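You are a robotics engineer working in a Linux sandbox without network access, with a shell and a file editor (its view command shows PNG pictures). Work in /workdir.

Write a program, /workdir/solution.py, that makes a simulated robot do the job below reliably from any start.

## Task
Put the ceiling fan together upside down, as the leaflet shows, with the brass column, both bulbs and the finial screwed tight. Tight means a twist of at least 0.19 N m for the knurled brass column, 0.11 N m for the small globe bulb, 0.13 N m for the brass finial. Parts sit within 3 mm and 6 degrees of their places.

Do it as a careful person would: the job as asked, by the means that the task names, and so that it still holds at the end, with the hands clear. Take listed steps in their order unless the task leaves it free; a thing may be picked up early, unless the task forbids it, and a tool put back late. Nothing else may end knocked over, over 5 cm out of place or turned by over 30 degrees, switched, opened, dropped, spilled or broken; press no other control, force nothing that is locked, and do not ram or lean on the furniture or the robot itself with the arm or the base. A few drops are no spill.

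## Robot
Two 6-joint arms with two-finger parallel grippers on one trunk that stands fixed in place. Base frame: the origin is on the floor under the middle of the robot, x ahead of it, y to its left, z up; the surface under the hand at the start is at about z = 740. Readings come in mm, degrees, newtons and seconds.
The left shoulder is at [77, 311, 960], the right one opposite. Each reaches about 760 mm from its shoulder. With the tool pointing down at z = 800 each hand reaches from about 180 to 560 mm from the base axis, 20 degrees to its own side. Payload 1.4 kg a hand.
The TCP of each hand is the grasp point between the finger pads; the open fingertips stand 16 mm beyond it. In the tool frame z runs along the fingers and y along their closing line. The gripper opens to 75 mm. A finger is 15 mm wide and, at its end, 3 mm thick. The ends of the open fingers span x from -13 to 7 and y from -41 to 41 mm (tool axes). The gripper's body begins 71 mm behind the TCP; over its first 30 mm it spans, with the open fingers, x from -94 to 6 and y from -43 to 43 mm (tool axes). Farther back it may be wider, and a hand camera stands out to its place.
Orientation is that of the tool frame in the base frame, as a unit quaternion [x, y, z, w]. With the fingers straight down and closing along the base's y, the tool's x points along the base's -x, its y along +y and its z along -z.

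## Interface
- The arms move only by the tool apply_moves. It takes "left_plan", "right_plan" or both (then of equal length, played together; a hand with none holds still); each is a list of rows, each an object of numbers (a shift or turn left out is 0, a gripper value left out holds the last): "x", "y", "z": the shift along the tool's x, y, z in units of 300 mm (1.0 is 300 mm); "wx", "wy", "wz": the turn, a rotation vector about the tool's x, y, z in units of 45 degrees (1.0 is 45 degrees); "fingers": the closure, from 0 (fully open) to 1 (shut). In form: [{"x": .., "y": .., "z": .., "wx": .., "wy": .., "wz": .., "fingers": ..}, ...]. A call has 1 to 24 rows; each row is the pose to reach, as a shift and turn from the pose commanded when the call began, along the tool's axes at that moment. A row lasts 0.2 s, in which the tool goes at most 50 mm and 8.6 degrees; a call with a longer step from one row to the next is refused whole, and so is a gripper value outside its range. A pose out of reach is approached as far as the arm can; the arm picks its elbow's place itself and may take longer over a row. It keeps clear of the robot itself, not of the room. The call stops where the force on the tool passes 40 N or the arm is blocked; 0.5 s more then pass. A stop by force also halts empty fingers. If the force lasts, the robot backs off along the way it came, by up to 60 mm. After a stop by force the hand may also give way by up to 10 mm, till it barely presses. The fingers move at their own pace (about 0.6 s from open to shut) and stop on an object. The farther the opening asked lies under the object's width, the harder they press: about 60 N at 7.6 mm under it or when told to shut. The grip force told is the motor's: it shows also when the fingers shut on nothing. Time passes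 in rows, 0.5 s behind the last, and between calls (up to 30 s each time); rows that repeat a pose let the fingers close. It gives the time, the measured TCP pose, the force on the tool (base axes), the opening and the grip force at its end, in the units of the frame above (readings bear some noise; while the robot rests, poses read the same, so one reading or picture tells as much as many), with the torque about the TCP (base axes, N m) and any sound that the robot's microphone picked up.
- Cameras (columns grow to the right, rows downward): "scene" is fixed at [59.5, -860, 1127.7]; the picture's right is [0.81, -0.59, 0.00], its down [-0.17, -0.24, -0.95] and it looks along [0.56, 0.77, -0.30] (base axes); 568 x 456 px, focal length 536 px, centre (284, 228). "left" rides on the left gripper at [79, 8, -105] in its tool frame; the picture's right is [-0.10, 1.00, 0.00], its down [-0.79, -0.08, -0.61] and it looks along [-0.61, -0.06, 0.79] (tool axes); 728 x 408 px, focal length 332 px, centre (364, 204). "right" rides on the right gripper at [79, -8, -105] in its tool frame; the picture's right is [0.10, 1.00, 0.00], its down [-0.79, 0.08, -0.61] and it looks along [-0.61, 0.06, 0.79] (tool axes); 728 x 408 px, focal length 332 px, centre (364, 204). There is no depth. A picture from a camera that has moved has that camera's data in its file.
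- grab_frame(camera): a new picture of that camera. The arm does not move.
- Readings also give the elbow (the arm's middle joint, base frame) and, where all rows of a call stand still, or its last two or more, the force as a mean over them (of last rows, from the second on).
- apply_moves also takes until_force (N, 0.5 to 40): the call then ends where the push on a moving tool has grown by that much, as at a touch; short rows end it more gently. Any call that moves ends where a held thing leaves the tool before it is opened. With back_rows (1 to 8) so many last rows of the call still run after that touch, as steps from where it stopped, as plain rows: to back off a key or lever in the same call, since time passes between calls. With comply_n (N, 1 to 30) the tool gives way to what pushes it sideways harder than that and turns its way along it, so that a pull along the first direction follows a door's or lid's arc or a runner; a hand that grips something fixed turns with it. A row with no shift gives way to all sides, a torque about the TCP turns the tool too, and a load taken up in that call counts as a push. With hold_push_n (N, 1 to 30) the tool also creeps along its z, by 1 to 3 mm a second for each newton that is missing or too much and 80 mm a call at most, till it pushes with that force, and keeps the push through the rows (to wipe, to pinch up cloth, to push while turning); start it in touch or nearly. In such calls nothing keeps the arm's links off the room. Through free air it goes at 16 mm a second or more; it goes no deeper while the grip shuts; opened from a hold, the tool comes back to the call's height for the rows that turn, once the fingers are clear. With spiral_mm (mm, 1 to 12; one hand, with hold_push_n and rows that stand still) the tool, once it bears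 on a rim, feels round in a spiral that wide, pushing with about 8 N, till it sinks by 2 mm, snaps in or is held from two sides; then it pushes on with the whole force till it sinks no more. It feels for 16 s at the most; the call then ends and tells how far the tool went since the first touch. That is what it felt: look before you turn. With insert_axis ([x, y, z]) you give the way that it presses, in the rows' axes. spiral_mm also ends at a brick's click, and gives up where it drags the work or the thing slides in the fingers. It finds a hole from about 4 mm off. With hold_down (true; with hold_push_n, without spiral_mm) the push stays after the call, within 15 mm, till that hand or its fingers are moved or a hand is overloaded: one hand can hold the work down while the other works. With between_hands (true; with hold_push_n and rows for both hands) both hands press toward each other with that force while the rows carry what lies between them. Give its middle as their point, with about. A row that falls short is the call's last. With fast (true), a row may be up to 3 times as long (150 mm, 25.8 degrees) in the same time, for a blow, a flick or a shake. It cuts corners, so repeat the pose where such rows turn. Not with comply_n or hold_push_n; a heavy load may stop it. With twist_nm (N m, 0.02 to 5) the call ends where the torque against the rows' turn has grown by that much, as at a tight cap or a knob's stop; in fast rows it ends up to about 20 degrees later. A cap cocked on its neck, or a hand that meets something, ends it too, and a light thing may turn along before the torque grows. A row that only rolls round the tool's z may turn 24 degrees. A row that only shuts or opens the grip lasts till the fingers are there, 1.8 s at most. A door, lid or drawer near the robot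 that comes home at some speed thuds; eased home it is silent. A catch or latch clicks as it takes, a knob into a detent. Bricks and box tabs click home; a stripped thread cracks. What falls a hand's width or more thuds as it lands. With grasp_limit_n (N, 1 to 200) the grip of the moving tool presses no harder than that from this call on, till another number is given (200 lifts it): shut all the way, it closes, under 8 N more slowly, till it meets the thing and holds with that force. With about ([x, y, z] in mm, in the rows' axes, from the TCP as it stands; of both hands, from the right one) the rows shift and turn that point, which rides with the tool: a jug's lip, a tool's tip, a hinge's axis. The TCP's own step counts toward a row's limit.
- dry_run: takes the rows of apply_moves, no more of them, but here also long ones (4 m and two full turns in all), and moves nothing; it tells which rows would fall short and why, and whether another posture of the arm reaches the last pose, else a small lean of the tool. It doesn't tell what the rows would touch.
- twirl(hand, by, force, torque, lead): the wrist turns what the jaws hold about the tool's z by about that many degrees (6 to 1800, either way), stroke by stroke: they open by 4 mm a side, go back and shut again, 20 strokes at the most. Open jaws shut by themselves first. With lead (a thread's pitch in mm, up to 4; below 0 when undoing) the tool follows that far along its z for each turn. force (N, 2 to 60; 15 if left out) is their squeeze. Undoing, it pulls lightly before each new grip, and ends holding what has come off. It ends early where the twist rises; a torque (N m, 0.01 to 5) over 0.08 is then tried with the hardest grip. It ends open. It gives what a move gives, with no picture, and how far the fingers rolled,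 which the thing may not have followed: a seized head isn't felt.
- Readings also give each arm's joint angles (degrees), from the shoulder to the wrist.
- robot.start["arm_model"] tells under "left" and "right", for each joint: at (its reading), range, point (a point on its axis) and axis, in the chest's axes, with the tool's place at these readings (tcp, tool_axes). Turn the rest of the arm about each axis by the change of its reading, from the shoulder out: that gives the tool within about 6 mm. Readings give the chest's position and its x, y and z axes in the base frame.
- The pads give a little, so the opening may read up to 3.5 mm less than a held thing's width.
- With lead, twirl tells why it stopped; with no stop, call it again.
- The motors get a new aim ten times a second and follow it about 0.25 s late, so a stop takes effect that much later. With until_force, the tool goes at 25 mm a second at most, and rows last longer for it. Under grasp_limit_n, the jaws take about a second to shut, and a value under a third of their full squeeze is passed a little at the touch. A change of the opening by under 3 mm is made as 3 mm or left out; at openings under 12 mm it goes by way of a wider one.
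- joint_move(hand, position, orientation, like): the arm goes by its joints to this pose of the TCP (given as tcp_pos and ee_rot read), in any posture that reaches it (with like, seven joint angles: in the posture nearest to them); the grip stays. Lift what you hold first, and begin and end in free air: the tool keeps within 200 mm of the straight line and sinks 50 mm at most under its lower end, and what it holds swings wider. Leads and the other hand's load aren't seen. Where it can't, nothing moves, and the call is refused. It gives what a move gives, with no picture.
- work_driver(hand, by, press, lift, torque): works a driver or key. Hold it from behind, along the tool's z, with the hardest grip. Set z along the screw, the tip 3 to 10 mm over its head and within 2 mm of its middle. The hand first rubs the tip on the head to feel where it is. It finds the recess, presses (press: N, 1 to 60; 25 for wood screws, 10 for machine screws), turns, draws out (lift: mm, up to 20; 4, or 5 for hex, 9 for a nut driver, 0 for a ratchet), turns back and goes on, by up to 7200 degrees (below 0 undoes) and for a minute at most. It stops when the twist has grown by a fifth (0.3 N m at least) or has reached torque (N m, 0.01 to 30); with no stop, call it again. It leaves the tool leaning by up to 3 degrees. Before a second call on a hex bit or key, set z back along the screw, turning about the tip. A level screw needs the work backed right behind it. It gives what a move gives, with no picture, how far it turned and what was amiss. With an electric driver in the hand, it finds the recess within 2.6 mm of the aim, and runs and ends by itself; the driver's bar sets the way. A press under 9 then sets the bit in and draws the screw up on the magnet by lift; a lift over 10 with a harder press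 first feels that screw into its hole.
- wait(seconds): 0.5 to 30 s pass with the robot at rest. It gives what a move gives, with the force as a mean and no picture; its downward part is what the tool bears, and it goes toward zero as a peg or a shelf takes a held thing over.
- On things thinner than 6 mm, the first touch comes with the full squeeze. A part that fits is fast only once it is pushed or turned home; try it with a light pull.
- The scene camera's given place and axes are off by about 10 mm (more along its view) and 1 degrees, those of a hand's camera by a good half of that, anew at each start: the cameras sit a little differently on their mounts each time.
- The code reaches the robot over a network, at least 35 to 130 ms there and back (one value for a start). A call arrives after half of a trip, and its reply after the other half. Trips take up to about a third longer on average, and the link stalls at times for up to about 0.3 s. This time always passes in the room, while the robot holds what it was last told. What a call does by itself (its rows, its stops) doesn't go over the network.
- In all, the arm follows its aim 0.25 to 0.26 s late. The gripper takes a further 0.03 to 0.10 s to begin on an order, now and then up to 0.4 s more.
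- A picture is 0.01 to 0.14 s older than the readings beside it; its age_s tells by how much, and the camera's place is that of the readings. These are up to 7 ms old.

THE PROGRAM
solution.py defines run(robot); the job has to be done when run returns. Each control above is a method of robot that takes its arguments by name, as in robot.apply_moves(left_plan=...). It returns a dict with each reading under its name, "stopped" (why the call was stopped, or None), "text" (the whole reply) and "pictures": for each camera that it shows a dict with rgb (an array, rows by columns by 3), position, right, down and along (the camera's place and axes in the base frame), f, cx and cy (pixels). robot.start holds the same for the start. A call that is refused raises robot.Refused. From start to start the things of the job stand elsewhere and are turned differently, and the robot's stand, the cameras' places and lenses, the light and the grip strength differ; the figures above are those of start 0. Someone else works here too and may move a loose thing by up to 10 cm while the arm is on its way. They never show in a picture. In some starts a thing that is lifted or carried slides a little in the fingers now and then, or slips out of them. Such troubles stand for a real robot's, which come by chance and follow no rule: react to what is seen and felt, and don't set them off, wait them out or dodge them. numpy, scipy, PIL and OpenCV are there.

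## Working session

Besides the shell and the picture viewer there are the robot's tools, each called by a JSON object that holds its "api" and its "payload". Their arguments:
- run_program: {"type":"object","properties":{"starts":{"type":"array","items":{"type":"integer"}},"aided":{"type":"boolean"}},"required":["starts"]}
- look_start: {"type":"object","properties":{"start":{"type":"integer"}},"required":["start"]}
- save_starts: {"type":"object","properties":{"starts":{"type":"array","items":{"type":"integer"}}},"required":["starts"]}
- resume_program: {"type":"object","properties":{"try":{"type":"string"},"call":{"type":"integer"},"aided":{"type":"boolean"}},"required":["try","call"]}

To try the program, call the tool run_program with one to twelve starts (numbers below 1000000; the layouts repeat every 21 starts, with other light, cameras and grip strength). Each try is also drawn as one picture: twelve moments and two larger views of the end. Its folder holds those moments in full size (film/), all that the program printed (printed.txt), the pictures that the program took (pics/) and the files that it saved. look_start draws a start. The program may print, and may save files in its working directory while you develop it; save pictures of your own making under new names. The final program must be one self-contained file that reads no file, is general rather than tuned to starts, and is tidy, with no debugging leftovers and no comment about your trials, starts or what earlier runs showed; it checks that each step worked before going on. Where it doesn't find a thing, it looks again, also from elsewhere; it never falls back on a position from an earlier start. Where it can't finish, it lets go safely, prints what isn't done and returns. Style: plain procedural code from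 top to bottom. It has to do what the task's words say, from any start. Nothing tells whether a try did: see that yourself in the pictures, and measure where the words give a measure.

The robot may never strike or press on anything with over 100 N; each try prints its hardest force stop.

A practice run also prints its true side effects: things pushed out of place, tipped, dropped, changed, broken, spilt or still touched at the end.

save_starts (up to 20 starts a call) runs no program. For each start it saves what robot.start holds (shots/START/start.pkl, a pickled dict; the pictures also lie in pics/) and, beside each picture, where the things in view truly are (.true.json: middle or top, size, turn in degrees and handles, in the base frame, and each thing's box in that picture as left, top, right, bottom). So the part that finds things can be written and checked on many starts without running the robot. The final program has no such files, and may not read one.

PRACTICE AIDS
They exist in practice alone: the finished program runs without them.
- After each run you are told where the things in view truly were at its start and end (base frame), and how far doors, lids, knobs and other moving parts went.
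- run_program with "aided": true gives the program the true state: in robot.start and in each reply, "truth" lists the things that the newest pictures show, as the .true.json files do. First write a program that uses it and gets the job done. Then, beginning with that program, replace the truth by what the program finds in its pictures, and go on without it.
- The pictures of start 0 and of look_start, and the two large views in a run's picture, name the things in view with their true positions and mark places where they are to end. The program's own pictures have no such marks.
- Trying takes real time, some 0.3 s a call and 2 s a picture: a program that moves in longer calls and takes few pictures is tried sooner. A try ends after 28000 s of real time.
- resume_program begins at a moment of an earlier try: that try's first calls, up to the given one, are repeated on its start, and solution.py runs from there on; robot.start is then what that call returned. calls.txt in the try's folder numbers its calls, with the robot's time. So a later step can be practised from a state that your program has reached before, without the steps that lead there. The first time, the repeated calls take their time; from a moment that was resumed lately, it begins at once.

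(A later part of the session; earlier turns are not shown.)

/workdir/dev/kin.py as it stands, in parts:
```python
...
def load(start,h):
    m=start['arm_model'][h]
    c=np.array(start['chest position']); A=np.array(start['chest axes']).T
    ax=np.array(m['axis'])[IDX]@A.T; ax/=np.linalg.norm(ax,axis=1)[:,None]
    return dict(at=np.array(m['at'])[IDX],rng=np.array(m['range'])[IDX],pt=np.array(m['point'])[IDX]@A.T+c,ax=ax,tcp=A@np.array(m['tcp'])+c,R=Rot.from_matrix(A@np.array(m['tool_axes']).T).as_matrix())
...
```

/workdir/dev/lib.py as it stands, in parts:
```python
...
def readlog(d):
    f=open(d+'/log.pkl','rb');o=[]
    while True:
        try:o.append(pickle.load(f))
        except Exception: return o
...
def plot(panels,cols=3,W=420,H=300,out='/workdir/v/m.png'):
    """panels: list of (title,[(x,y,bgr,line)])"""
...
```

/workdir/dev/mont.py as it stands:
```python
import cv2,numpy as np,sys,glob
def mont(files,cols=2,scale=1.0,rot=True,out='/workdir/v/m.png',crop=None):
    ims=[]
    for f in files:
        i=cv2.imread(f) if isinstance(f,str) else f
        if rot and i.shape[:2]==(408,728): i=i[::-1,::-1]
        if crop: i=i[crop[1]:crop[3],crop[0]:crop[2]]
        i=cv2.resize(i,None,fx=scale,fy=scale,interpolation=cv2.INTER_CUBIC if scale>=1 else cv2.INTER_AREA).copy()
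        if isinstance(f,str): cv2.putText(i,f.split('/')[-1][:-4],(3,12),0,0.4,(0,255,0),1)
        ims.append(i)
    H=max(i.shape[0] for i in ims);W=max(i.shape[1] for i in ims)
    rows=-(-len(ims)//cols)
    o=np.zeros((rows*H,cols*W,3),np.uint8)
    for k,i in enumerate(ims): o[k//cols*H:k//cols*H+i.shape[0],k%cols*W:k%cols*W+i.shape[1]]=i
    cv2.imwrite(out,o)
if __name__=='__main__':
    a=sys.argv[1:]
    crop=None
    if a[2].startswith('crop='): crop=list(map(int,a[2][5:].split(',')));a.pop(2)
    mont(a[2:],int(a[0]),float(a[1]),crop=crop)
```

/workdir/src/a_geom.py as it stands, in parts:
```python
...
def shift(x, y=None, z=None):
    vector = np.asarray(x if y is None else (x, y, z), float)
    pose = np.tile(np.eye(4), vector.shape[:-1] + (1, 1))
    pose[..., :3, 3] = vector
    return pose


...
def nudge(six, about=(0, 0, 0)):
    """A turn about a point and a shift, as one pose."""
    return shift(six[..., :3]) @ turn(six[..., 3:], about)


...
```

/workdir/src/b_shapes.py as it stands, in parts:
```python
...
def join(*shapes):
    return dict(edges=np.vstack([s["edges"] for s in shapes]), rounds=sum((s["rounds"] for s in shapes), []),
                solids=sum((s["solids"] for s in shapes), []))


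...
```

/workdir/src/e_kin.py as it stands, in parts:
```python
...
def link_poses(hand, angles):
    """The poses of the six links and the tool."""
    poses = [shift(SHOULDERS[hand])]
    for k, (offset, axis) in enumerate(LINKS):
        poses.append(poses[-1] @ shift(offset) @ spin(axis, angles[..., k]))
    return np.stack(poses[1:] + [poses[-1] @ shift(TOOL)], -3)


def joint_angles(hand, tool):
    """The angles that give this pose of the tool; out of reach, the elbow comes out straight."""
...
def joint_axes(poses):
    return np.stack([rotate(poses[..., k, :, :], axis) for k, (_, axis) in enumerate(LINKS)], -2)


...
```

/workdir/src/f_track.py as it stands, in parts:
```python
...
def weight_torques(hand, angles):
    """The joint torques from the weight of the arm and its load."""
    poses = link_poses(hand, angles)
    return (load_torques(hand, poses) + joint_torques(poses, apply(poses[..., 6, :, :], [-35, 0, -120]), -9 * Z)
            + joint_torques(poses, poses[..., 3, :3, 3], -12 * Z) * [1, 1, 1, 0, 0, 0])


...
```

```bash
cd /workdir/dev; python show.py 011_start1 16,18,-18,35,37,-37 1.6 2 "(180,60,560,300)"; sed -n 120,175p ../runs/011_start1/trace.txt
```

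```text
 180.6 fine [ -1.2  -0.4  -1.6 -10.7 -25.3  -2.2] [1.23 0.42]
 183.5 entered? [ -0.3   1.3  -0.2 -12.1 -30.   -3. ] F [-1.6 -0.3 -1.2] M [0.02 0.1  0.01] o 22.0 g 33
 183.5   look#55 left column 30/0.42[-0.  -0.   0.1]; motor 24/0.61[ 1.3 -0.3  0. ]; pan 60/0.04[0. 0. 0.]
 183.5   look#56 right column 7/0.59[-0.7  1.2  0.8]; motor 41/0.72[-0. -0.  0.]; pan 130/0.07[0. 0. 0.]
 183.5    seen [  0.4   0.4   1.8 -12.3 -30.4  -3. ]
 185.9 pressed [ -0.3   0.7  10.1 -13.1 -31.8  -3.3] F [-0.7 -0.1  1.5] M [-0.01  0.07 -0.05] o 22.0 g 33
 189.1  stroke 0 yaw -33.7 of -32.7 [ -1.   -0.    8.3 -29.2 -22.9  -4.2] F [-3.9  3.7  3.9] M [ 0.06  0.08 -0.06] o 22.0 g 34 []
 192.4  stroke 0 yaw -65.9 of -65.0 [ -1.   -0.2   9.1 -38.4  -7.3  -5.3] F [-0.1 -0.3  1.5] M [0.01 0.   0.01] o 22.3 g 34 []
 195.3   look#57 left column 35/0.21[0. 0. 0.]; motor 24/0.33[0. 0. 0.]; pan 54/0.07[0. 0. 0.]
 195.3   look#58 right column 22/0.51[ 0.4 -1.4 -0.3]; motor 42/0.75[-0. -0.  0.]; pan 139/0.08[0. 0. 0.]
 195.3 released [  3.4  -1.   24.  -39.7 -11.8  -6.9]
 195.3 truth [('ceiling fan motor', [563.0, -44.0, 835.0], -90.0, 0), ('knurled brass column', [562.0, -6.0, 951.0], -131.0, 48)]
 203.2 back [-3.9  6.  -1.8 -1.2 -2.5  1.7]
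 205.1 regripped [-4.2  5.2 -1.9 -1.1 -2.4  1.3] F [-1.1  1.  -0.2] M [-0.02  0.01  0.03] o 0.0 g 28
 206.7 pressed [ -4.2   4.4  -6.6 -38.8 -10.4  -6.3] F [ 2.5 -2.3  0.3] M [0.04 0.01 0.  ] o 0.0 g 28
 210.2  stroke 1 yaw -29.5 of -29.4 [ -8.6   8.5 -27.5 -37.4  14.4  -6.3] F [ 1.4 -1.4 -0.5] M [0.01 0.02 0.  ] o 0.0 g 28 []
 213.6  stroke 1 yaw -64.7 of -65.0 [ -6.8  14.2 -40.8 -22.5  32.5  -6.3] F [-1.2  0.  -0.3] M [-0.03 -0.01 -0.04] o 0.0 g 28 []
 216.4   look#60 left column 66/0.05[0. 0. 0.]; motor 405/0.47[1.  2.1 1.2]; pan 32/0.07[0. 0. 0.]
 216.4   look#61 right column 17/0.02[0. 0. 0.]; motor 40/0.55[-0. -0. -0.]; pan 133/0.05[0. 0. 0.]
 216.4 released [ -4.1  12.9 -52.3 -23.3  30.1  -6.2]
 221.2 back [ 0.8 15.9  1.9  1.4 -2.2  2.6]
 223.0 regripped [ 2.8  5.4  4.3 -0.9 -2.8  1.1] F [-1.7  2.   0.5] M [0.04 0.02 0.  ] o 0.0 g 42
 224.7 pressed [ -8.5  16.2 -69.  -23.2  30.2  -6.2] F [ 1.3 -1.   0.3] M [0.   0.03 0.  ] o 0.0 g 42
 228.2  stroke 2 yaw -29.6 of -29.5 [ -3.5  20.9 -89.9  -1.   38.2  -6.2] F [-0.6  0.1  0.7] M [-0.03 -0.01 -0.01] o 0.0 g 42 []
 231.7  stroke 2 yaw -64.6 of -65.0 [   7.6   18.9 -102.6   20.8   31.    -5.9] F [ 0.3 -0.2  0.3] M [ 0.01 -0.01  0.01] o 0.0 g 42 []
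 234.5   look#62 left column 67/0.04[0. 0. 0.]; motor 195/0.58[-1.9  1.4  1.5]; pan 0/0.00[0. 0. 0.]
 234.5   look#63 right column 30/0.02[0. 0. 0.]; motor 37/0.33[0. 0. 0.]; pan 122/0.08[0. 0. 0.]
 234.5 released [  29.    23.1 -101.4   18.    26.7   -4.3]
 234.5 truth [('ceiling fan motor', [563.0, -44.0, 835.0], -90.0, 0), ('knurled brass column', [940.0, 586.0, 752.0], -121.0, 90)]
 239.6 back [-24.6   0.2  -6.3   1.9   4.8  -3.8]
 241.2 regripped [-1.2 -7.6  9.7 -1.6 -2.4 -1.2] F [-3.8  1.3  1.7] M [ 0.07 -0.01 -0.04] o 0.0 g 10
 242.8 pressed [  19.5   26.  -118.9   19.1   27.8   -4.7] F [ 2.6 -2.2 -0.3] M [0.01 0.04 0.03] o 0.0 g 10
 246.1  stroke 3 yaw -29.4 of -30.7 [  38.3   24.9 -121.5   32.7   11.    -4.4] F [2.7 1.9 1.2] M [0.03 0.02 0.  ] o 0.0 g 10 []
 249.5  stroke 3 yaw -65.7 of -65.0 [  44.2   -2.5 -119.4   32.9  -11.7   -4.3] F [-0.1  1.4  0.9] M [ 0.   -0.01 -0.04] o 0.0 g 10 []
 252.3   look#65 left column 53/0.03[0. 0. 0.]; motor 188/0.11[0. 0. 0.]; pan 0/0.00[0. 0. 0.]
 252.3   look#66 right column 0/0.00[0. 0. 0.]; motor 0/0.00[0. 0. 0.]; pan 112/0.08[0. 0. 0.]
 252.3 released [  60.6    4.8 -111.3   32.8  -14.1   -3.7]
 257.2 back [ 6.3 11.1 12.8  0.3 -2.5  1.5]
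 259.1 regripped [ 6.5 10.9 12.9  0.3 -2.5  1.4] F [2.4 1.4 0.8] M [-0.13  0.13 -0.14] o 0.0 g 26
 260.8 pressed [  57.5    9.5 -128.1   33.1  -13.8   -3.8] F [ 4.9 -2.8  0.4] M [-0.07  0.15  0.  ] o 0.0 g 25
 264.2  stroke 4 yaw -28.5 of -29.3 [  62.5  -19.8 -126.2   19.3  -33.3   -3.8] F [2.3 0.3 0. ] M [ 0.02 -0.07  0.03] o 0.0 g 26 []
 267.6  stroke 4 yaw -60.7 of -65.0 [  63.8  -27.4 -121.6    1.2  -42.5   -5.3] F [4.8 2.4 0.5] M [0.03 0.03 0.06] o 0.0 g 26 []
 270.6   look#67 left column 0/0.00[0. 0. 0.]; motor 139/0.19[0. 0. 0.]; pan 0/0.00[0. 0. 0.]
 270.6   look#68 right column 0/0.00[0. 0. 0.]; motor 9/0.06[0. 0. 0.]; pan 105/0.06[0. 0. 0.]
 270.6 released [  83.3  -15.7 -114.6    3.4  -46.    -6.1]
 270.6 truth [('ceiling fan motor', [555.0, -92.0, 835.0], -46.0, 0), ('knurled brass column', [940.0, 586.0, 752.0], -121.0, 90)]
 276.0 back [ 5.1  8.2 14.6  0.1 -2.7  1.1]
 277.9 regripped [ 5.3  7.9 14.6 -0.  -2.7  1.1] F [-0.5  3.3 -0. ] M [-0.07  0.06 -0.08] o 0.0 g 27
 279.6 pressed [  82.6  -13.2 -125.1    3.5  -46.6   -6.2] F [ 4.5 -2.8  1.7] M [-0.09  0.18 -0.01] o 0.0 g 27
 283.0  stroke 5 yaw -28.3 of -29.5 [  70.3  -52.  -122.3  -24.   -43.    -7. ] F [3.5 1.1 0.2] M [-0.17  0.17 -0.07] o 0.0 g 27 []
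 286.5  stroke 5 yaw -59.8 of -65.0 [  57.8  -52.4 -119.8  -40.1  -27.7   -8.5] F [4.  4.1 1.8] M [0.03 0.01 0.07] o 0.0 g 27 []
 289.4   look#70 left column 21/0.17[0. 0. 0.]; motor 160/0.30[0. 0. 0.]; pan 0/0.00[0. 0. 0.]
 289.4   look#71 right column 0/0.00[0. 0. 0.]; motor 9/0.04[0. 0. 0.]; pan 113/0.05[0. 0. 0.]
 289.4 released [  76.8  -39.9 -114.5  -39.1  -32.8  -10.1]
 294.8 back [ 4.1  5.1 19.7 -0.1 -3.   0.7]
 296.5 regripped [ 5.1  3.7 18.6 -0.6 -3.2  0.6] F [-0.3  1.9  0.2] M [-0.11  0.   -0.03] o 0.0 g 38
```

View /workdir/v/m.png

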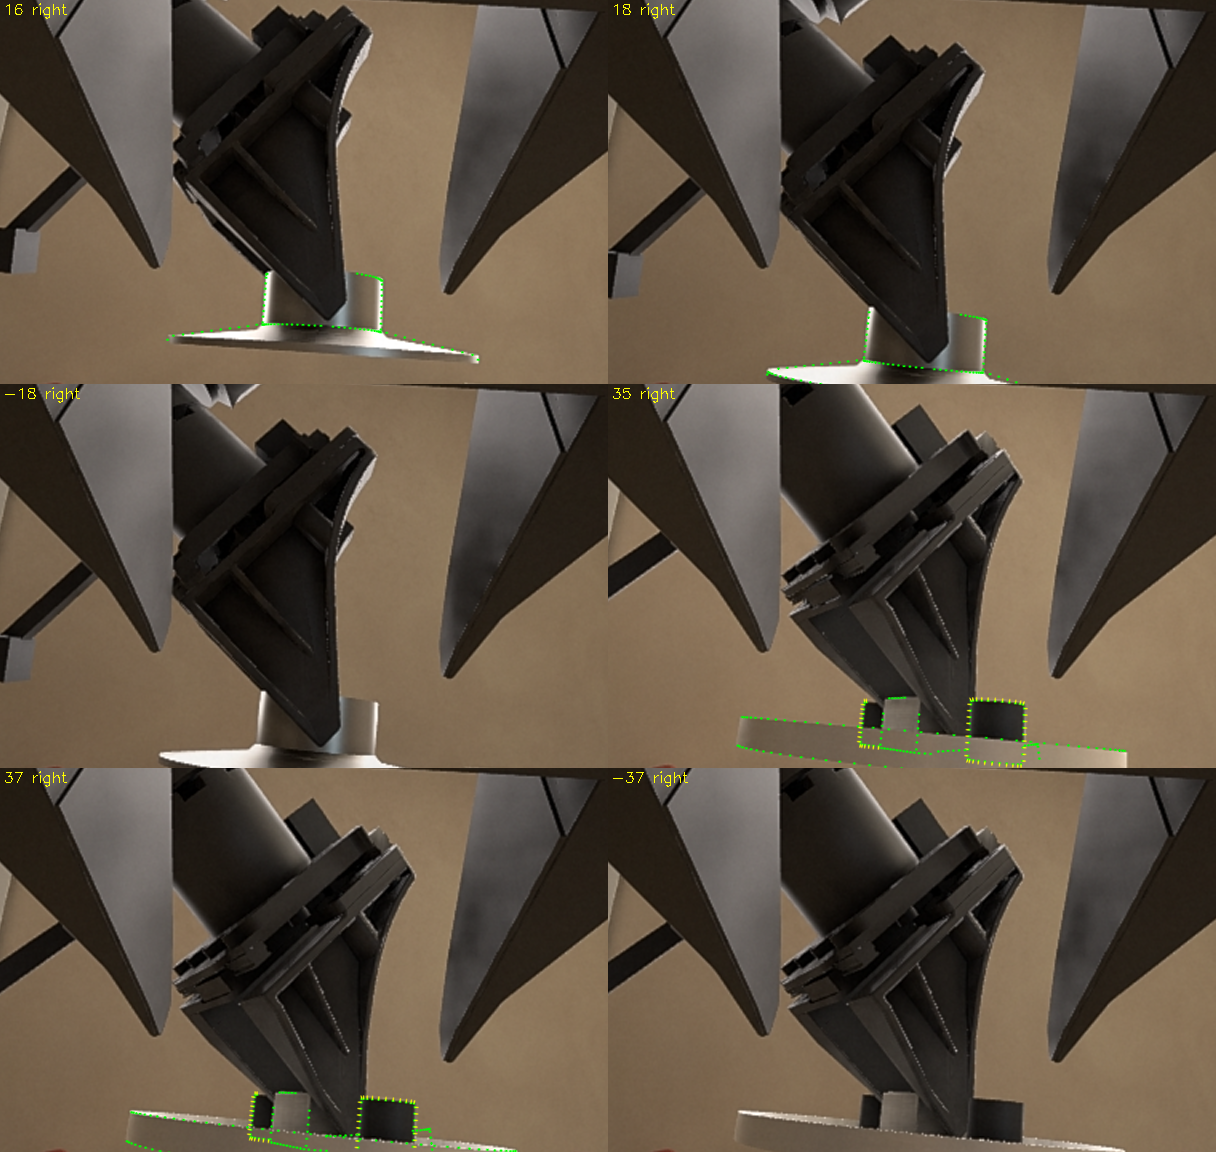

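```bash
cd /workdir/dev; python show.py 011_start1 16,18,-18,20,35,37,-37,-39 2.4 2 "(240,260,500,408)"
```

```text
(no output)
```

View /workdir/v/m.png

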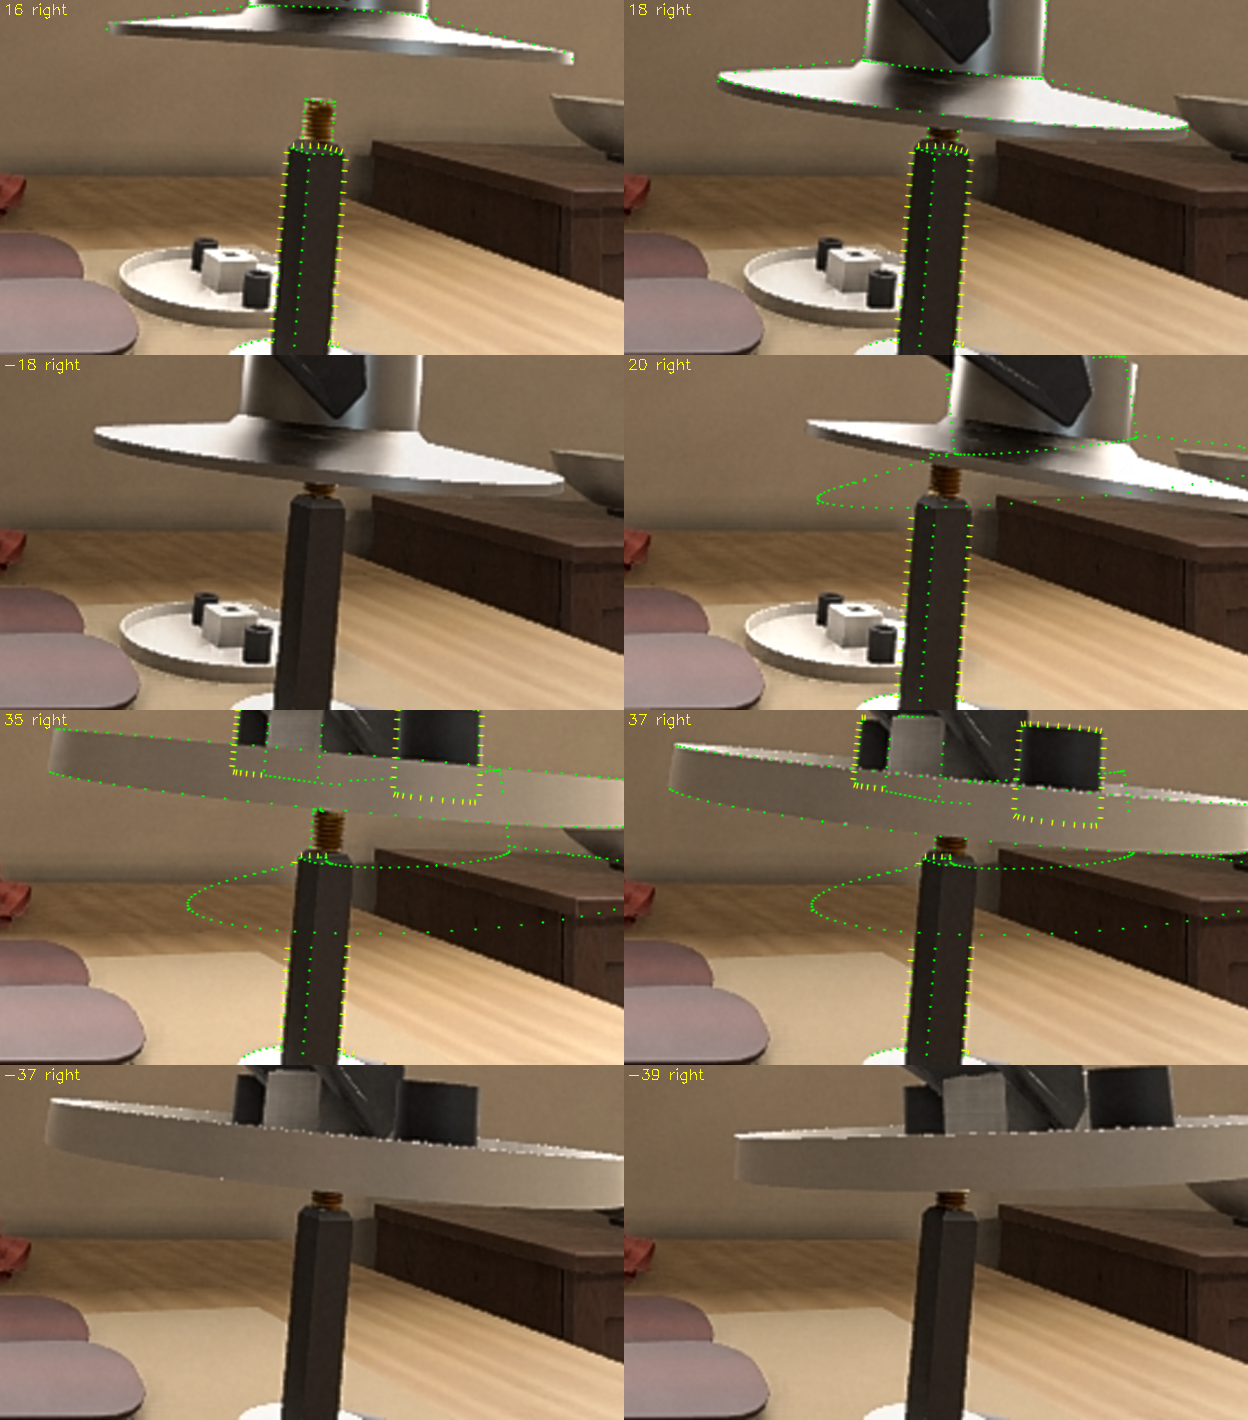

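```bash
cd /workdir/dev; cat util.py; cat > w1.py <<'E'
from lib import *
for run in ('011_start1','011_start7'):
    f=open('/workdir/runs/%s/moves.pkl'%run,'rb');M=[]
    while True:
        try:M.append(pickle.load(f))
        except Exception:break
    print(run)
    for h,q0,path,a,k,q1,w,r in M[:42]:
        c=np.vstack([q0,path]);d=c[-1]-c[max(0,len(c)-3)] if len(c)>4 else c[-1]-c[-2]
        print(h[0],' '.join('%s%5.2f'%('+' if x>.05 else '-' if x<-.05 else '0',e) for x,e in zip(d,q1-path[-1])),'| q',q1.round(0)[:4],'w',w[1:4].round(1),r,a,list(k))
E
python w1.py
```

```text
import numpy as np, pickle, time, sys
from kin import *
np.set_printoptions(precision=2,suppress=True,linewidth=200)
class Log:
    """Wraps the robot and records calls and replies."""
    def __init__(s,robot):
        s.r=robot; s.start=robot.start; s.Refused=robot.Refused; s.f=open('log.pkl','wb'); s.n=0
        pickle.dump(('start',{},s.strip(robot.start)),s.f)
    def strip(s,r):
        r=dict(r); r['pictures']={c:{k:v for k,v in p.items() if k!='rgb'} for c,p in r.get('pictures',{}).items()}
        return r
    def __getattr__(s,name):
        def call(**k):
            s.n+=1
            try: r=getattr(s.r,name)(**k)
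            except s.Refused as e:
                pickle.dump((name,k,{'refused':str(e)}),s.f); s.f.flush(); raise
            pickle.dump((name,k,s.strip(r)),s.f); s.f.flush()
            return r
        return call
def readlog(d):
    f=open(d+'/log.pkl','rb');o=[]
    while True:
        try:o.append(pickle.load(f))
        except EOFError: return o
011_start1
l - 0.17 --0.27 + 0.79 --0.19 - 0.04 --0.58 | q [-12.   1.  99.  66.] w [5.6 5.5 0.2] [] () []
l + 0.03 --0.59 + 0.29 --0.10 + 0.44 + 0.72 | q [ -5. -20. 122.  39.] w [4.  5.9 0.6] [] () []
r - 0.10 --0.36 + 0.63 --0.86 + 0.18 --0.72 | q [12.  1. 99. 65.] w [5.6 5.5 0.2] [] () []
r --0.02 --0.36 + 0.04 --0.22 --0.31 --0.55 | q [  5. -18. 121.  41.] w [4.1 5.9 0.6] [] () []
l - 0.11 +-0.02 - 0.07 - 0.03 --0.18 --0.36 | q [-18.  31. 115. -19.] w [7.6 4.7 0.8] [] () []
l 0 0.12 + 0.07 --0.07 - 0.01 + 0.17 +-0.08 | q [-18.  38. 113. -24.] w [7.8 4.4 0.8] [] (0.5,) []
l 0 0.04 +-0.10 - 0.43 --0.22 - 0.00 0-0.09 | q [-18.  41. 112. -26.] w [7.9 4.2 0.8] [] (0.3,) []
l 0 0.06 - 0.34 --0.26 +-1.19 0 0.01 0 0.10 | q [-18.  35. 111. -20.] w [9.1 5.5 1.2] ['cover'] (0.3,) []
l --0.08 +-0.69 --0.24 +-0.93 --0.33 --0.15 | q [-36.  39.  62.  25.] w [10.9  7.1  1.2] ['cover'] () []
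r +-0.05 + 0.45 - 0.01 --0.61 --0.22 --0.19 | q [  7.  12. 115.  -2.] w [6.8 5.6 0.8] [] () []
l 0-0.03 +-0.56 + 0.33 --1.12 0 0.00 0-0.00 | q [-36.  39.  68.  19.] w [10.9  7.1  1.2] ['cover'] (0.3,) []
l +-0.00 +-0.64 - 0.41 +-1.12 0-0.05 +-0.19 | q [-35.  39.  68.  19.] w [10.9  7.1  1.2] ['cover'] (0.3,) []
l 0 0.03 +-0.59 - 0.28 +-1.11 0 0.08 0-0.02 | q [-35.  39.  68.  19.] w [10.9  7.1  1.2] ['cover'] (0.3,) []
l - 0.04 --0.65 +-0.30 --2.30 0 0.02 - 0.13 | q [-35.  40.  71.  13.] w [11.   7.1  1.3] ['cover'] (0.15,) []
l 0 0.03 +-1.48 +-1.17 --3.39 0-0.06 0-0.08 | q [-36.  40.  74.   8.] w [11.   7.1  1.3] ['cover'] (0.15,) []
l 0 0.09 +-2.66 +-1.56 0-4.39 0 0.18 0 0.12 | q [-36.  40.  76.   3.] w [11.   7.1  1.4] ['cover'] (0.15,) []
l 0 0.02 +-3.76 +-1.84 +-4.98 0-0.12 0 0.11 | q [-36.  40.  77.  -1.] w [11.   7.1  1.4] ['cover'] (0.15,) []
l 0 0.16 - 0.46 0 0.20 + 0.08 0-0.06 0 0.14 | q [-36.  34.  79.   6.] w [9.3 6.1 0.9] [] (0.5,) []
l + 0.03 +-0.55 - 0.31 - 0.02 +-0.03 + 0.12 | q [ 5. 61. 59.  7.] w [10.8  5.9  0.8] [] () []
l 0 0.09 +-0.08 --0.33 --0.53 0-0.14 0-0.10 | q [ 5. 69. 52.  5.] w [11.1  5.9  0.8] [] (0.5,) []
l 0 0.04 +-0.18 - 0.05 +-0.14 + 0.02 0-0.09 | q [ 5. 73. 48.  6.] w [11.2  5.9  0.8] [] (0.3,) []
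l 0 0.05 - 0.89 --0.68 +-0.56 0-0.01 0 0.00 | q [ 5. 70. 47. 10.] w [12.9  7.   1.2] ['pan'] (0.3,) []
l - 0.06 +-1.15 + 1.07 +-1.12 - 0.02 --0.47 | q [-41.  49.  44.  41.] w [11.6  6.9  1.1] ['pan'] () []
r --0.01 - 0.30 +-0.02 + 0.18 - 0.08 --0.23 | q [  7.  11. 116.  -1.] w [6.7 5.6 0.8] [] () []
l 0-0.10 + 0.28 + 0.33 --0.81 0-0.02 0-0.13 | q [-41.  49.  51.  34.] w [11.7  7.   1. ] ['pan'] (0.3,) []
l +-0.06 - 0.29 --1.35 + 0.13 0-0.04 0 0.05 | q [-41.  49.  50.  35.] w [11.7  7.   1.1] ['pan'] (0.3,) []
l 0 0.06 - 0.30 + 0.05 --0.45 0-0.03 0 0.06 | q [-41.  49.  51.  35.] w [11.7  7.   1. ] ['pan'] (0.3,) []
l +-0.02 --0.64 +-0.84 --1.44 +-0.30 - 0.05 | q [-41.  48.  55.  29.] w [11.7  7.   1.1] ['pan'] (0.15,) []
l 0-0.13 +-1.98 +-1.72 --3.30 +-1.52 0 0.01 | q [-41.  47.  59.  22.] w [11.7  7.1  1.2] ['pan'] (0.15,) []
l --0.35 --3.42 - 8.97 +-8.33 --1.24 - 0.01 | q [-43.  39.  64.  22.] w [9.6 6.1 0.8] [] (0.5,) []
l 0-1.05 + 4.30 + 2.14 --9.14 0-1.08 0 0.24 | q [-44.  22. 135. -31.] w [6.  4.  0.8] [] () []
l +-0.44 + 3.97 - 0.76 +-6.86 +-0.93 - 0.05 | q [-43.  30. 133. -36.] w [6.3 3.6 0.8] [] (0.5,) []
l +-0.29 + 3.95 - 0.07 +-6.06 +-0.95 0-0.08 | q [-43.  34. 131. -38.] w [6.5 3.4 0.8] [] (0.3,) []
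l +-0.28 - 3.93 - 0.08 +-7.52 +-0.84 +-0.05 | q [-43.  34. 131. -39.] w [6.5 3.4 0.8] [] (0.3,) []
l 0-0.09 - 3.38 - 0.60 +-8.08 0-0.60 0 0.10 | q [-43.  29. 131. -39.] w [7.  4.2 1.1] ['column'] (0.3,) []
l +-0.38 +-4.48 - 9.40 +-8.55 --1.34 --0.40 | q [-40.  44.  59.  24.] w [10.6  6.5  1. ] ['column'] () []
l +-0.27 +-3.98 - 8.50 +-7.23 +-0.61 --0.16 | q [-40.  45.  62.  22.] w [10.6  6.5  0.9] ['column'] (0.3,) []
l +-0.33 +-4.13 - 8.84 +-8.26 +-0.70 --0.09 | q [-40.  45.  61.  22.] w [10.6  6.5  0.9] ['column'] (0.3,) []
l +-0.39 +-4.24 - 8.48 +-8.20 +-0.72 --0.14 | q [-40.  45.  59.  23.] w [10.7  6.5  0.9] ['column'] (0.3,) []
l 0-0.08 0 0.55 0 1.65 0-4.01 0-0.08 0 0.29 | q [-44.  38. 102. -43.] w [9.3 5.7 1.2] ['column'] () ['push']
l +-0.17 + 1.20 - 2.17 +-6.72 + 0.02 + 0.34 | q [-32.  36. 110. -55.] w [8.9 5.4 1.3] ['column'] (0.6,) ['push', 'twist']
l + 0.04 + 0.81 - 1.74 +-6.29 + 0.26 +-0.50 | q [-22.  44.  98. -53.] w [9.6 5.5 1.2] ['column'] (0.6,) ['push', 'twist']
011_start7
l --0.02 --0.35 + 0.76 --0.54 --0.07 --0.88 | q [-12.   1.  99.  65.] w [5.6 5.5 0.2] [] () []
l +-0.08 --0.46 + 0.16 --0.08 + 0.39 + 0.62 | q [ -4. -20. 122.  40.] w [4.  5.9 0.6] [] () []
r - 0.03 --0.50 + 0.60 --0.66 + 0.11 --0.23 | q [12.  1. 99. 65.] w [5.5 5.5 0.2] [] () []
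r - 0.01 --0.59 + 0.35 --0.10 --0.27 --0.65 | q [  5. -16. 120.  43.] w [4.3 5.8 0.5] [] () []
r 0 0.09 + 0.21 + 0.55 --0.14 0 0.43 0 0.57 | q [32. 37. 80. 24.] w [9.1 5.8 0.6] [] () []
r - 0.08 + 0.04 0 0.32 - 0.13 --0.07 - 0.01 | q [32. 40. 81. 18.] w [9.3 5.7 0.6] [] (0.5,) []
r - 0.01 +-0.40 - 0.24 --0.54 --0.05 --0.25 | q [31. 42. 81. 15.] w [9.4 5.7 0.7] [] (0.3,) []
r 0-0.07 +-0.22 - 0.20 +-0.07 +-0.07 +-0.04 | q [31. 43. 81. 16.] w [9.4 5.6 0.6] [] (0.3,) []
r +-0.30 - 0.55 +-0.30 --1.13 + 0.02 +-0.60 | q [ 34.  31. 101.   8.] w [8.2 5.3 0.6] [] (0.35,) ['push', 'twist']
r +-0.22 - 0.54 +-0.24 +-1.06 0-0.12 +-0.57 | q [ 34.  31. 101.   8.] w [8.2 5.3 0.6] [] (0.35,) ['push', 'twist']
r +-0.02 - 0.01 + 0.39 +-0.53 + 0.29 +-0.08 | q [ 35.  30. 101.   8.] w [8.1 5.3 0.6] [] (0.35,) ['push', 'twist']
r 0-0.19 0 0.13 0-0.22 0-0.65 0 0.17 0 0.21 | q [ 34.  31. 101.   7.] w [8.1 5.3 0.6] [] () []
r +-0.09 - 0.64 --0.25 + 0.30 +-0.01 + 0.11 | q [36. 24. 99. 17.] w [7.9 5.6 0.6] [] (0.5,) []
r --0.09 +-0.39 - 0.45 + 0.08 --0.21 --0.38 | q [-9. 51. 67. 77.] w [ 9.1  4.8 -0.4] [] () []
r 0-0.00 + 0.19 + 0.33 --0.33 + 0.07 0 0.02 | q [-9. 54. 73. 69.] w [ 9.   4.5 -0.4] [] (0.5,) []
r 0 0.05 + 0.37 +-0.17 - 0.10 0 0.05 --0.02 | q [-9. 55. 74. 67.] w [ 9.   4.4 -0.4] [] (0.3,) []
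r 0 0.00 - 0.72 --0.30 + 0.66 0 0.00 0-0.00 | q [-9. 52. 70. 75.] w [ 9.4  4.8 -0.4] ['paddle 3'] (0.3,) []
r 0 0.12 --0.71 + 0.62 --0.33 0 0.01 0-0.34 | q [45. 55. 46. 80.] w [10.3  5.5 -0. ] ['paddle 3'] () []
l +-0.14 +-0.04 --0.45 + 0.20 +-0.03 + 0.44 | q [-1. 48. 72. 73.] w [ 9.   4.9 -0.2] [] () []
r 0 0.03 0-0.13 + 0.60 --0.27 - 0.06 --0.11 | q [45. 55. 52. 76.] w [10.3  5.5 -0. ] ['paddle 3'] (0.3,) []
r - 0.04 0-0.11 + 0.63 --0.70 - 0.53 0 0.07 | q [45. 56. 54. 72.] w [10.3  5.5 -0. ] ['paddle 3'] (0.15,) ['push']
r 0 0.02 +-0.43 + 0.57 --0.46 - 0.51 0-0.03 | q [45. 56. 56. 70.] w [10.3  5.5 -0. ] ['paddle 3'] (0.15,) ['push']
r 0 0.12 +-0.06 --0.08 + 0.11 - 0.31 0-0.04 | q [45. 56. 55. 71.] w [10.3  5.5 -0. ] ['paddle 3'] (0.15,) ['push']
r - 0.09 + 0.06 +-0.17 - 0.21 - 0.12 0-0.04 | q [45. 57. 55. 71.] w [10.3  5.5 -0. ] ['paddle 3'] (0.15,) ['push']
r - 0.02 - 0.17 +-0.15 - 0.23 - 0.10 0-0.04 | q [45. 57. 55. 71.] w [10.3  5.4 -0.1] ['paddle 3'] (0.15,) ['push']
r 0 0.06 --0.15 + 0.04 --0.07 - 0.53 0 0.06 | q [45. 56. 55. 70.] w [10.3  5.5 -0. ] ['paddle 3'] (0.15,) ['push']
r +-0.10 + 1.16 --0.52 + 0.22 0 0.00 +-0.08 | q [45. 57. 44. 82.] w [ 9.9  5.2 -0.1] [] (0.5,) []
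l + 0.17 --0.20 + 0.22 --0.14 --0.26 --0.39 | q [  8. -11. 105.  70.] w [4.4 5.4 0.2] [] () []
r - 0.09 + 0.14 + 0.70 --0.59 --0.01 + 0.18 | q [18. 45. 58. 65.] w [9.4 5.5 0.2] [] () []
r +-0.05 +-0.03 + 0.74 --0.45 + 0.03 + 0.12 | q [19. 46. 64. 57.] w [9.5 5.5 0.2] [] (0.5,) []
r +-0.10 +-0.17 + 0.66 --0.46 +-0.13 + 0.18 | q [20. 47. 66. 54.] w [9.5 5.4 0.2] [] (0.3,) []
r + 0.06 + 0.17 - 0.04 +-0.94 + 0.73 + 0.37 | q [33. 35. 90. 22.] w [8.6 5.5 0.5] [] (0.35,) ['push', 'twist']
r 0-0.01 0 0.01 0-0.02 0-0.02 0 0.00 0-0.10 | q [33. 35. 90. 22.] w [8.6 5.5 0.5] [] () []
r + 0.10 - 0.56 --0.20 + 0.46 + 0.04 + 0.28 | q [34. 29. 87. 32.] w [8.4 5.7 0.5] [] (0.5,) []
```

```bash
cd /workdir/dev; cat > aims.py <<'E'
from lib import *
def angles_of(r,hand):
    read=np.delete(r[hand+"_joint angles"],2)-[0,0,0,0,90,0];a=read*([-1,1,1,1,-1,-1] if hand=="left" else 1)
    P=link_poses(hand,a);J=np.radians(np.cross(joint_axes(P),P[6,:3,3]-P[:6,:3,3]))
    return a+J@np.linalg.solve(J.T@J+np.eye(3),r[hand+"_tcp_pos"]-P[6,:3,3])
def calls(run):
    L=readlog('/workdir/runs/'+run);base={};last=L[0][2];out=[]
    for i,(n,k,r) in enumerate(L):
        if n=='joint_move':
            T=shift(np.array(k['position']));T[:3,:3]=Rotation.from_quat(k['orientation']).as_matrix();base[k['hand']]=T
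        if n=='apply_moves':
            for h in HANDS:
                if h+'_plan' in k and h in base:
                    rows=np.array([[p.get(c,0) for c in('x','y','z','wx','wy','wz')] for p in k[h+'_plan']])*[300,300,300,45,45,45]
                    T=base[h]@nudge(rows);A=joint_angles(h,T);a0=joint_angles(h,base[h]);base[h]=T[-1]
                    out.append(dict(i=i,h=h,a0=a0,A=A,q0=angles_of(last,h),q1=angles_of(r,h),t0=last['t'],t1=r['t'],k=k,r=r))
        if 't' in r and 'left_tcp_pos' in r: last=r
    return out
if __name__=='__main__':
    C=calls(sys.argv[1]);lo,hi=float(sys.argv[2]),float(sys.argv[3])
    for c in C:
        if lo<c['t1']<hi:
            print('%.1f'%c['t1'],c['h'][0],len(c['A']),' | '.join('J%d q %.2f a0 %.2f w %.2f e %.2f dq %.2f'%(j+1,c['q0'][j],c['a0'][j]-c['q0'][j],c['A'][-min(2,len(c['A'])),j]-c['q1'][j],c['A'][-1,j]-c['q1'][j],c['q1'][j]-c['q0'][j]) for j in eval(sys.argv[4])))
E
python aims.py 011_start1 27 63 "(1,3,4)"; python aims.py 011_start1 90 129 "(1,3,4)"
```

```text
29.3 l 8 J2 q 41.44 a0 0.10 w -2.44 e -1.14 dq -5.96 | J4 q -25.90 a0 0.23 w -0.08 e -0.98 dq 5.98 | J5 q -0.00 a0 -0.01 w -0.00 e -0.00 dq 0.01
33.3 l 15 J2 q 35.48 a0 -1.14 w 1.06 e -0.24 dq 3.50 | J4 q -19.92 a0 -0.98 w -0.34 e -1.24 dq 44.77 | J5 q 0.01 a0 -0.00 w -0.44 e 0.26 dq -4.31
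36.2 r 11 J2 q -18.20 a0 0.30 w 0.85 e -0.45 dq 30.11 | J4 q 41.03 a0 0.20 w -0.29 e 0.61 dq -42.84 | J5 q -20.09 a0 0.28 w -0.48 e 0.22 dq -24.51
39.0 l 8 J2 q 38.96 a0 -0.22 w 0.93 e -0.37 dq 0.16 | J4 q 24.83 a0 -1.22 w -1.95 e -1.05 dq -6.06 | J5 q -4.21 a0 0.17 w 0.15 e -0.07 dq 0.10
41.2 l 5 J2 q 39.12 a0 -0.37 w 1.01 e -0.29 dq -0.04 | J4 q 18.77 a0 -1.05 w -0.16 e -1.06 dq 0.04 | J5 q -4.12 a0 -0.07 w 0.27 e -0.01 dq 0.01
43.2 l 5 J2 q 39.07 a0 -0.29 w 0.96 e -0.34 dq 0.01 | J4 q 18.81 a0 -1.06 w -0.17 e -1.07 dq 0.02 | J5 q -4.11 a0 -0.01 w -0.50 e -0.14 dq 0.00
45.1 l 4 J2 q 39.08 a0 -0.34 w -0.92 e -0.92 dq -0.02 | J4 q 18.83 a0 -1.07 w -0.53 e -1.43 dq 0.01 | J5 q -4.11 a0 -0.14 w -0.06 e -0.06 dq -0.00
46.5 l 4 J2 q 39.07 a0 -0.92 w -0.93 e -0.93 dq -0.00 | J4 q 18.84 a0 -1.43 w -0.06 e -1.50 dq 0.18 | J5 q -4.11 a0 -0.06 w -0.07 e -0.07 dq 0.00
48.0 l 4 J2 q 39.06 a0 -0.93 w -0.91 e -0.91 dq -0.03 | J4 q 19.01 a0 -1.50 w 0.07 e -1.46 dq -0.01 | J5 q -4.11 a0 -0.07 w -0.08 e -0.08 dq 0.02
49.5 l 4 J2 q 39.04 a0 -0.91 w -0.90 e -0.90 dq -0.03 | J4 q 19.00 a0 -1.46 w -0.39 e -1.92 dq 0.45 | J5 q -4.09 a0 -0.08 w 0.60 e -0.10 dq 0.18
50.9 l 4 J2 q 39.01 a0 -0.90 w -0.93 e -0.93 dq 0.00 | J4 q 19.45 a0 -1.92 w -0.43 e -1.96 dq -0.02 | J5 q -3.91 a0 -0.10 w -0.90 e -0.20 dq 0.02
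52.4 l 4 J2 q 39.01 a0 -0.93 w -0.91 e -0.91 dq -0.02 | J4 q 19.43 a0 -1.96 w -0.40 e -1.93 dq 0.00 | J5 q -3.89 a0 -0.20 w -0.15 e -0.15 dq 0.09
53.8 l 4 J2 q 38.99 a0 -0.91 w -0.93 e -0.93 dq -0.01 | J4 q 19.43 a0 -1.93 w -0.40 e -1.93 dq -0.00 | J5 q -3.80 a0 -0.15 w -0.06 e -0.06 dq -0.00
55.3 l 4 J2 q 38.98 a0 -0.93 w -0.95 e -0.95 dq 0.01 | J4 q 19.43 a0 -1.93 w -0.36 e -1.89 dq -0.03 | J5 q -3.80 a0 -0.06 w -0.06 e -0.06 dq 0.01
56.8 l 4 J2 q 39.00 a0 -0.95 w -0.95 e -0.95 dq 0.02 | J4 q 19.40 a0 -1.89 w -0.37 e -1.90 dq 0.03 | J5 q -3.80 a0 -0.06 w -0.81 e -0.01 dq -0.12
58.3 l 4 J2 q 39.02 a0 -0.95 w -0.95 e -0.95 dq 0.02 | J4 q 19.44 a0 -1.90 w -0.38 e -1.91 dq 0.06 | J5 q -3.91 a0 -0.01 w -0.60 e 0.16 dq -0.30
59.8 l 4 J2 q 39.03 a0 -0.95 w 0.73 e -0.57 dq 1.62 | J4 q 19.50 a0 -1.91 w -1.97 e -1.97 dq -0.16 | J5 q -4.22 a0 0.16 w -0.09 e -0.09 dq 0.02
62.5 l 8 J2 q 40.65 a0 -0.57 w -1.33 e -0.29 dq -0.99 | J4 q 19.34 a0 -1.97 w -0.78 e 0.12 dq -6.55 | J5 q -4.19 a0 -0.09 w -0.16 e -0.09 dq -0.01
90.8 l 1 J2 q 73.08 a0 0.18 w 0.16 e 0.16 dq 0.02 | J4 q 5.60 a0 0.14 w 0.05 e 0.05 dq 0.10 | J5 q 3.80 a0 -0.02 w -0.02 e -0.02 dq 0.00
93.0 l 8 J2 q 73.10 a0 0.16 w -3.38 e -2.08 dq -3.22 | J4 q 5.70 a0 0.05 w -0.97 e -1.87 dq 4.65 | J5 q 3.80 a0 -0.02 w 0.10 e 0.10 dq -0.01
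98.7 l 23 J2 q 69.88 a0 -2.08 w 1.40 e 0.10 dq -20.81 | J4 q 10.35 a0 -1.87 w 0.04 e -0.86 dq 30.77 | J5 q 3.79 a0 0.10 w -1.41 e -0.71 dq -34.09
100.5 r 5 J2 q 11.68 a0 -0.21 w -1.60 e -0.30 dq -0.43 | J4 q -1.79 a0 0.59 w 0.72 e -0.18 dq 0.42 | J5 q -44.50 a0 0.12 w -0.78 e -0.08 dq -0.12
103.5 l 8 J2 q 49.14 a0 0.04 w -0.03 e -1.33 dq 0.10 | J4 q 41.14 a0 -0.88 w -2.08 e -1.18 dq -6.87 | J5 q -30.31 a0 -0.69 w -0.55 e -0.66 dq 0.02
105.8 l 5 J2 q 49.23 a0 -1.33 w -2.64 e -1.34 dq -0.04 | J4 q 34.27 a0 -1.18 w -1.22 e -2.12 dq 1.03 | J5 q -30.29 a0 -0.66 w -0.51 e -0.64 dq -0.02
108.0 l 5 J2 q 49.19 a0 -1.34 w -2.66 e -1.36 dq -0.01 | J4 q 35.30 a0 -2.12 w -2.41 e -1.54 dq -0.58 | J5 q -30.31 a0 -0.64 w -0.52 e -0.65 dq -0.01
110.2 l 4 J2 q 49.18 a0 -1.36 w -1.06 e -1.06 dq 0.01 | J4 q 34.72 a0 -1.54 w -0.78 e -1.68 dq -0.02 | J5 q -30.32 a0 -0.65 w -1.47 e -0.77 dq -0.09
111.6 l 4 J2 q 49.19 a0 -1.06 w -1.05 e -1.05 dq -0.00 | J4 q 34.70 a0 -1.68 w -0.64 e -1.74 dq -0.02 | J5 q -30.41 a0 -0.77 w -1.24 e -0.48 dq -0.40
113.1 l 4 J2 q 49.19 a0 -1.05 w -1.05 e -1.05 dq -0.00 | J4 q 34.68 a0 -1.74 w -0.54 e -1.81 dq 0.09 | J5 q -30.81 a0 -0.48 w 0.25 e -0.45 dq -0.00
114.6 l 4 J2 q 49.19 a0 -1.05 w -1.06 e -1.06 dq 0.00 | J4 q 34.77 a0 -1.81 w -0.44 e -1.83 dq 0.04 | J5 q -30.81 a0 -0.45 w 0.17 e -0.70 dq 0.31
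116.3 l 4 J2 q 49.19 a0 -1.06 w -1.05 e -1.05 dq 0.00 | J4 q 34.81 a0 -1.83 w -0.25 e -1.74 dq -0.01 | J5 q -30.50 a0 -0.70 w 0.34 e -0.52 dq 0.00
117.8 l 4 J2 q 49.19 a0 -1.05 w -1.02 e -1.02 dq -0.04 | J4 q 34.79 a0 -1.74 w -0.23 e -1.76 dq 0.04 | J5 q -30.50 a0 -0.52 w 0.49 e -0.48 dq -0.02
119.2 l 4 J2 q 49.15 a0 -1.02 w -1.09 e -1.09 dq 0.04 | J4 q 34.83 a0 -1.76 w -0.33 e -1.86 dq 0.05 | J5 q -30.52 a0 -0.48 w -1.39 e -0.79 dq 0.03
120.7 l 4 J2 q 49.19 a0 -1.09 w -1.04 e -1.04 dq -0.01 | J4 q 34.88 a0 -1.86 w -0.32 e -1.85 dq -0.01 | J5 q -30.49 a0 -0.79 w -1.21 e -0.54 dq -0.51
122.1 l 4 J2 q 49.18 a0 -1.04 w -1.03 e -1.03 dq -0.03 | J4 q 34.87 a0 -1.85 w -0.29 e -1.82 dq -0.01 | J5 q -30.99 a0 -0.54 w 0.48 e -0.63 dq 0.20
123.5 l 4 J2 q 49.15 a0 -1.03 w -1.08 e -1.08 dq 0.03 | J4 q 34.86 a0 -1.82 w -0.32 e -1.85 dq 0.05 | J5 q -30.80 a0 -0.63 w 0.26 e -0.90 dq 0.29
125.0 l 4 J2 q 49.18 a0 -1.08 w 0.82 e -0.48 dq 0.52 | J4 q 34.91 a0 -1.85 w -1.85 e -1.85 dq -0.08 | J5 q -30.51 a0 -0.90 w -0.72 e -0.72 dq 0.02
128.3 l 9 J2 q 49.70 a0 -0.48 w -1.71 e -0.41 dq -1.49 | J4 q 34.82 a0 -1.85 w -1.45 e -0.55 dq -6.25 | J5 q -30.49 a0 -0.72 w 0.05 e -0.38 dq -0.11
```

```bash
cd /workdir/dev; cat > w2.py <<'E'
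from aims import *
job.frames={};S=[]
for run in sorted(os.listdir('/workdir/runs')):
    if not os.path.exists('/workdir/runs/%s/log.pkl'%run) or run<'008': continue
    try: C=calls(run)
    except Exception as e: print(run,e);continue
    n=0
    for c in C:
        h=c['h'];r=c['r']
        if r['stopped'] or r[h+'_grasp_force']>1 or set(c['k'])-{h+'_plan'}: continue
        if run=='011_start1' and c['t1']>131: continue
        A=np.vstack([c['a0'],c['A']]);tau=weight_torques(h,c['q1'])
        for j in range(6):
            dq=c['q1'][j]-c['q0'][j];s=np.sign(dq)
            if abs(dq)<.6: continue
            a=A[:,j]*s
            if len(a)>3 and abs(a[-2]-a[-3])<.01 and a[-1]<a[-2]-.2: w=A[-2,j];kind=1
            elif a[-1]>=a.max()-.01: w=A[-1,j];kind=0
            else: continue
            if kind==0 and j>2 and (len(a)<4 or abs(a[-1]-a[-3])>.01) and abs(dq)>1.5: continue
            S.append((int(run[:3]),int(run.split('start')[1]),h=='left',j,s,c['q1'][j],tau[j],w-c['q1'][j],kind,abs(dq)));n+=1
    print(run,len(C),n)
S=np.array(S,float);pickle.dump(S,open('w2.pkl','wb'));P=[]
for j in range(6):
    s=S[S[:,3]==j];s=s[np.abs(s[:,7])<4]
    A=np.c_[s[:,4],s[:,4]*np.abs(s[:,6]),s[:,4]*0+1,s[:,6]]
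    x=np.linalg.solve(A.T@A+1e-3*np.eye(4),A.T@s[:,7]);print(j+1,len(s),x.round(3),(A@x-s[:,7]).std().round(2))
    P.append(('J%d w vs tau'%(j+1),[(s[m,6],s[m,7],COL[i],0) for i,m in enumerate([(s[:,8]==0),(s[:,8]==1)]) if m.any()]))
    P.append(('J%d w vs q'%(j+1),[(s[m,5],s[m,7],COL[i],0) for i,m in enumerate([(s[:,2]==0),(s[:,2]==1)]) if m.any()]))
plot(P,4,380,280)
E
python w2.py
```

```text
008_start0 21 6
009_start7 59 36
010_start0 172 0
010_start1 160 0
010_start2 72 0
010_start3 172 0
010_start4 160 0
011_start1 151 54
011_start7 52 86
1 21 [ 0.5   0.   -0.02  0.  ] 0.08
2 39 [-0.2   0.19 -0.25  0.01] 0.26
3 44 [ 0.9   0.02  0.98 -0.23] 0.45
4 30 [0.55 0.19 0.04 0.01] 0.28
5 22 [ 0.34  1.42 -0.14  0.09] 0.5
6 21 [ 0.35  2.74  0.1  -1.95] 0.26
```

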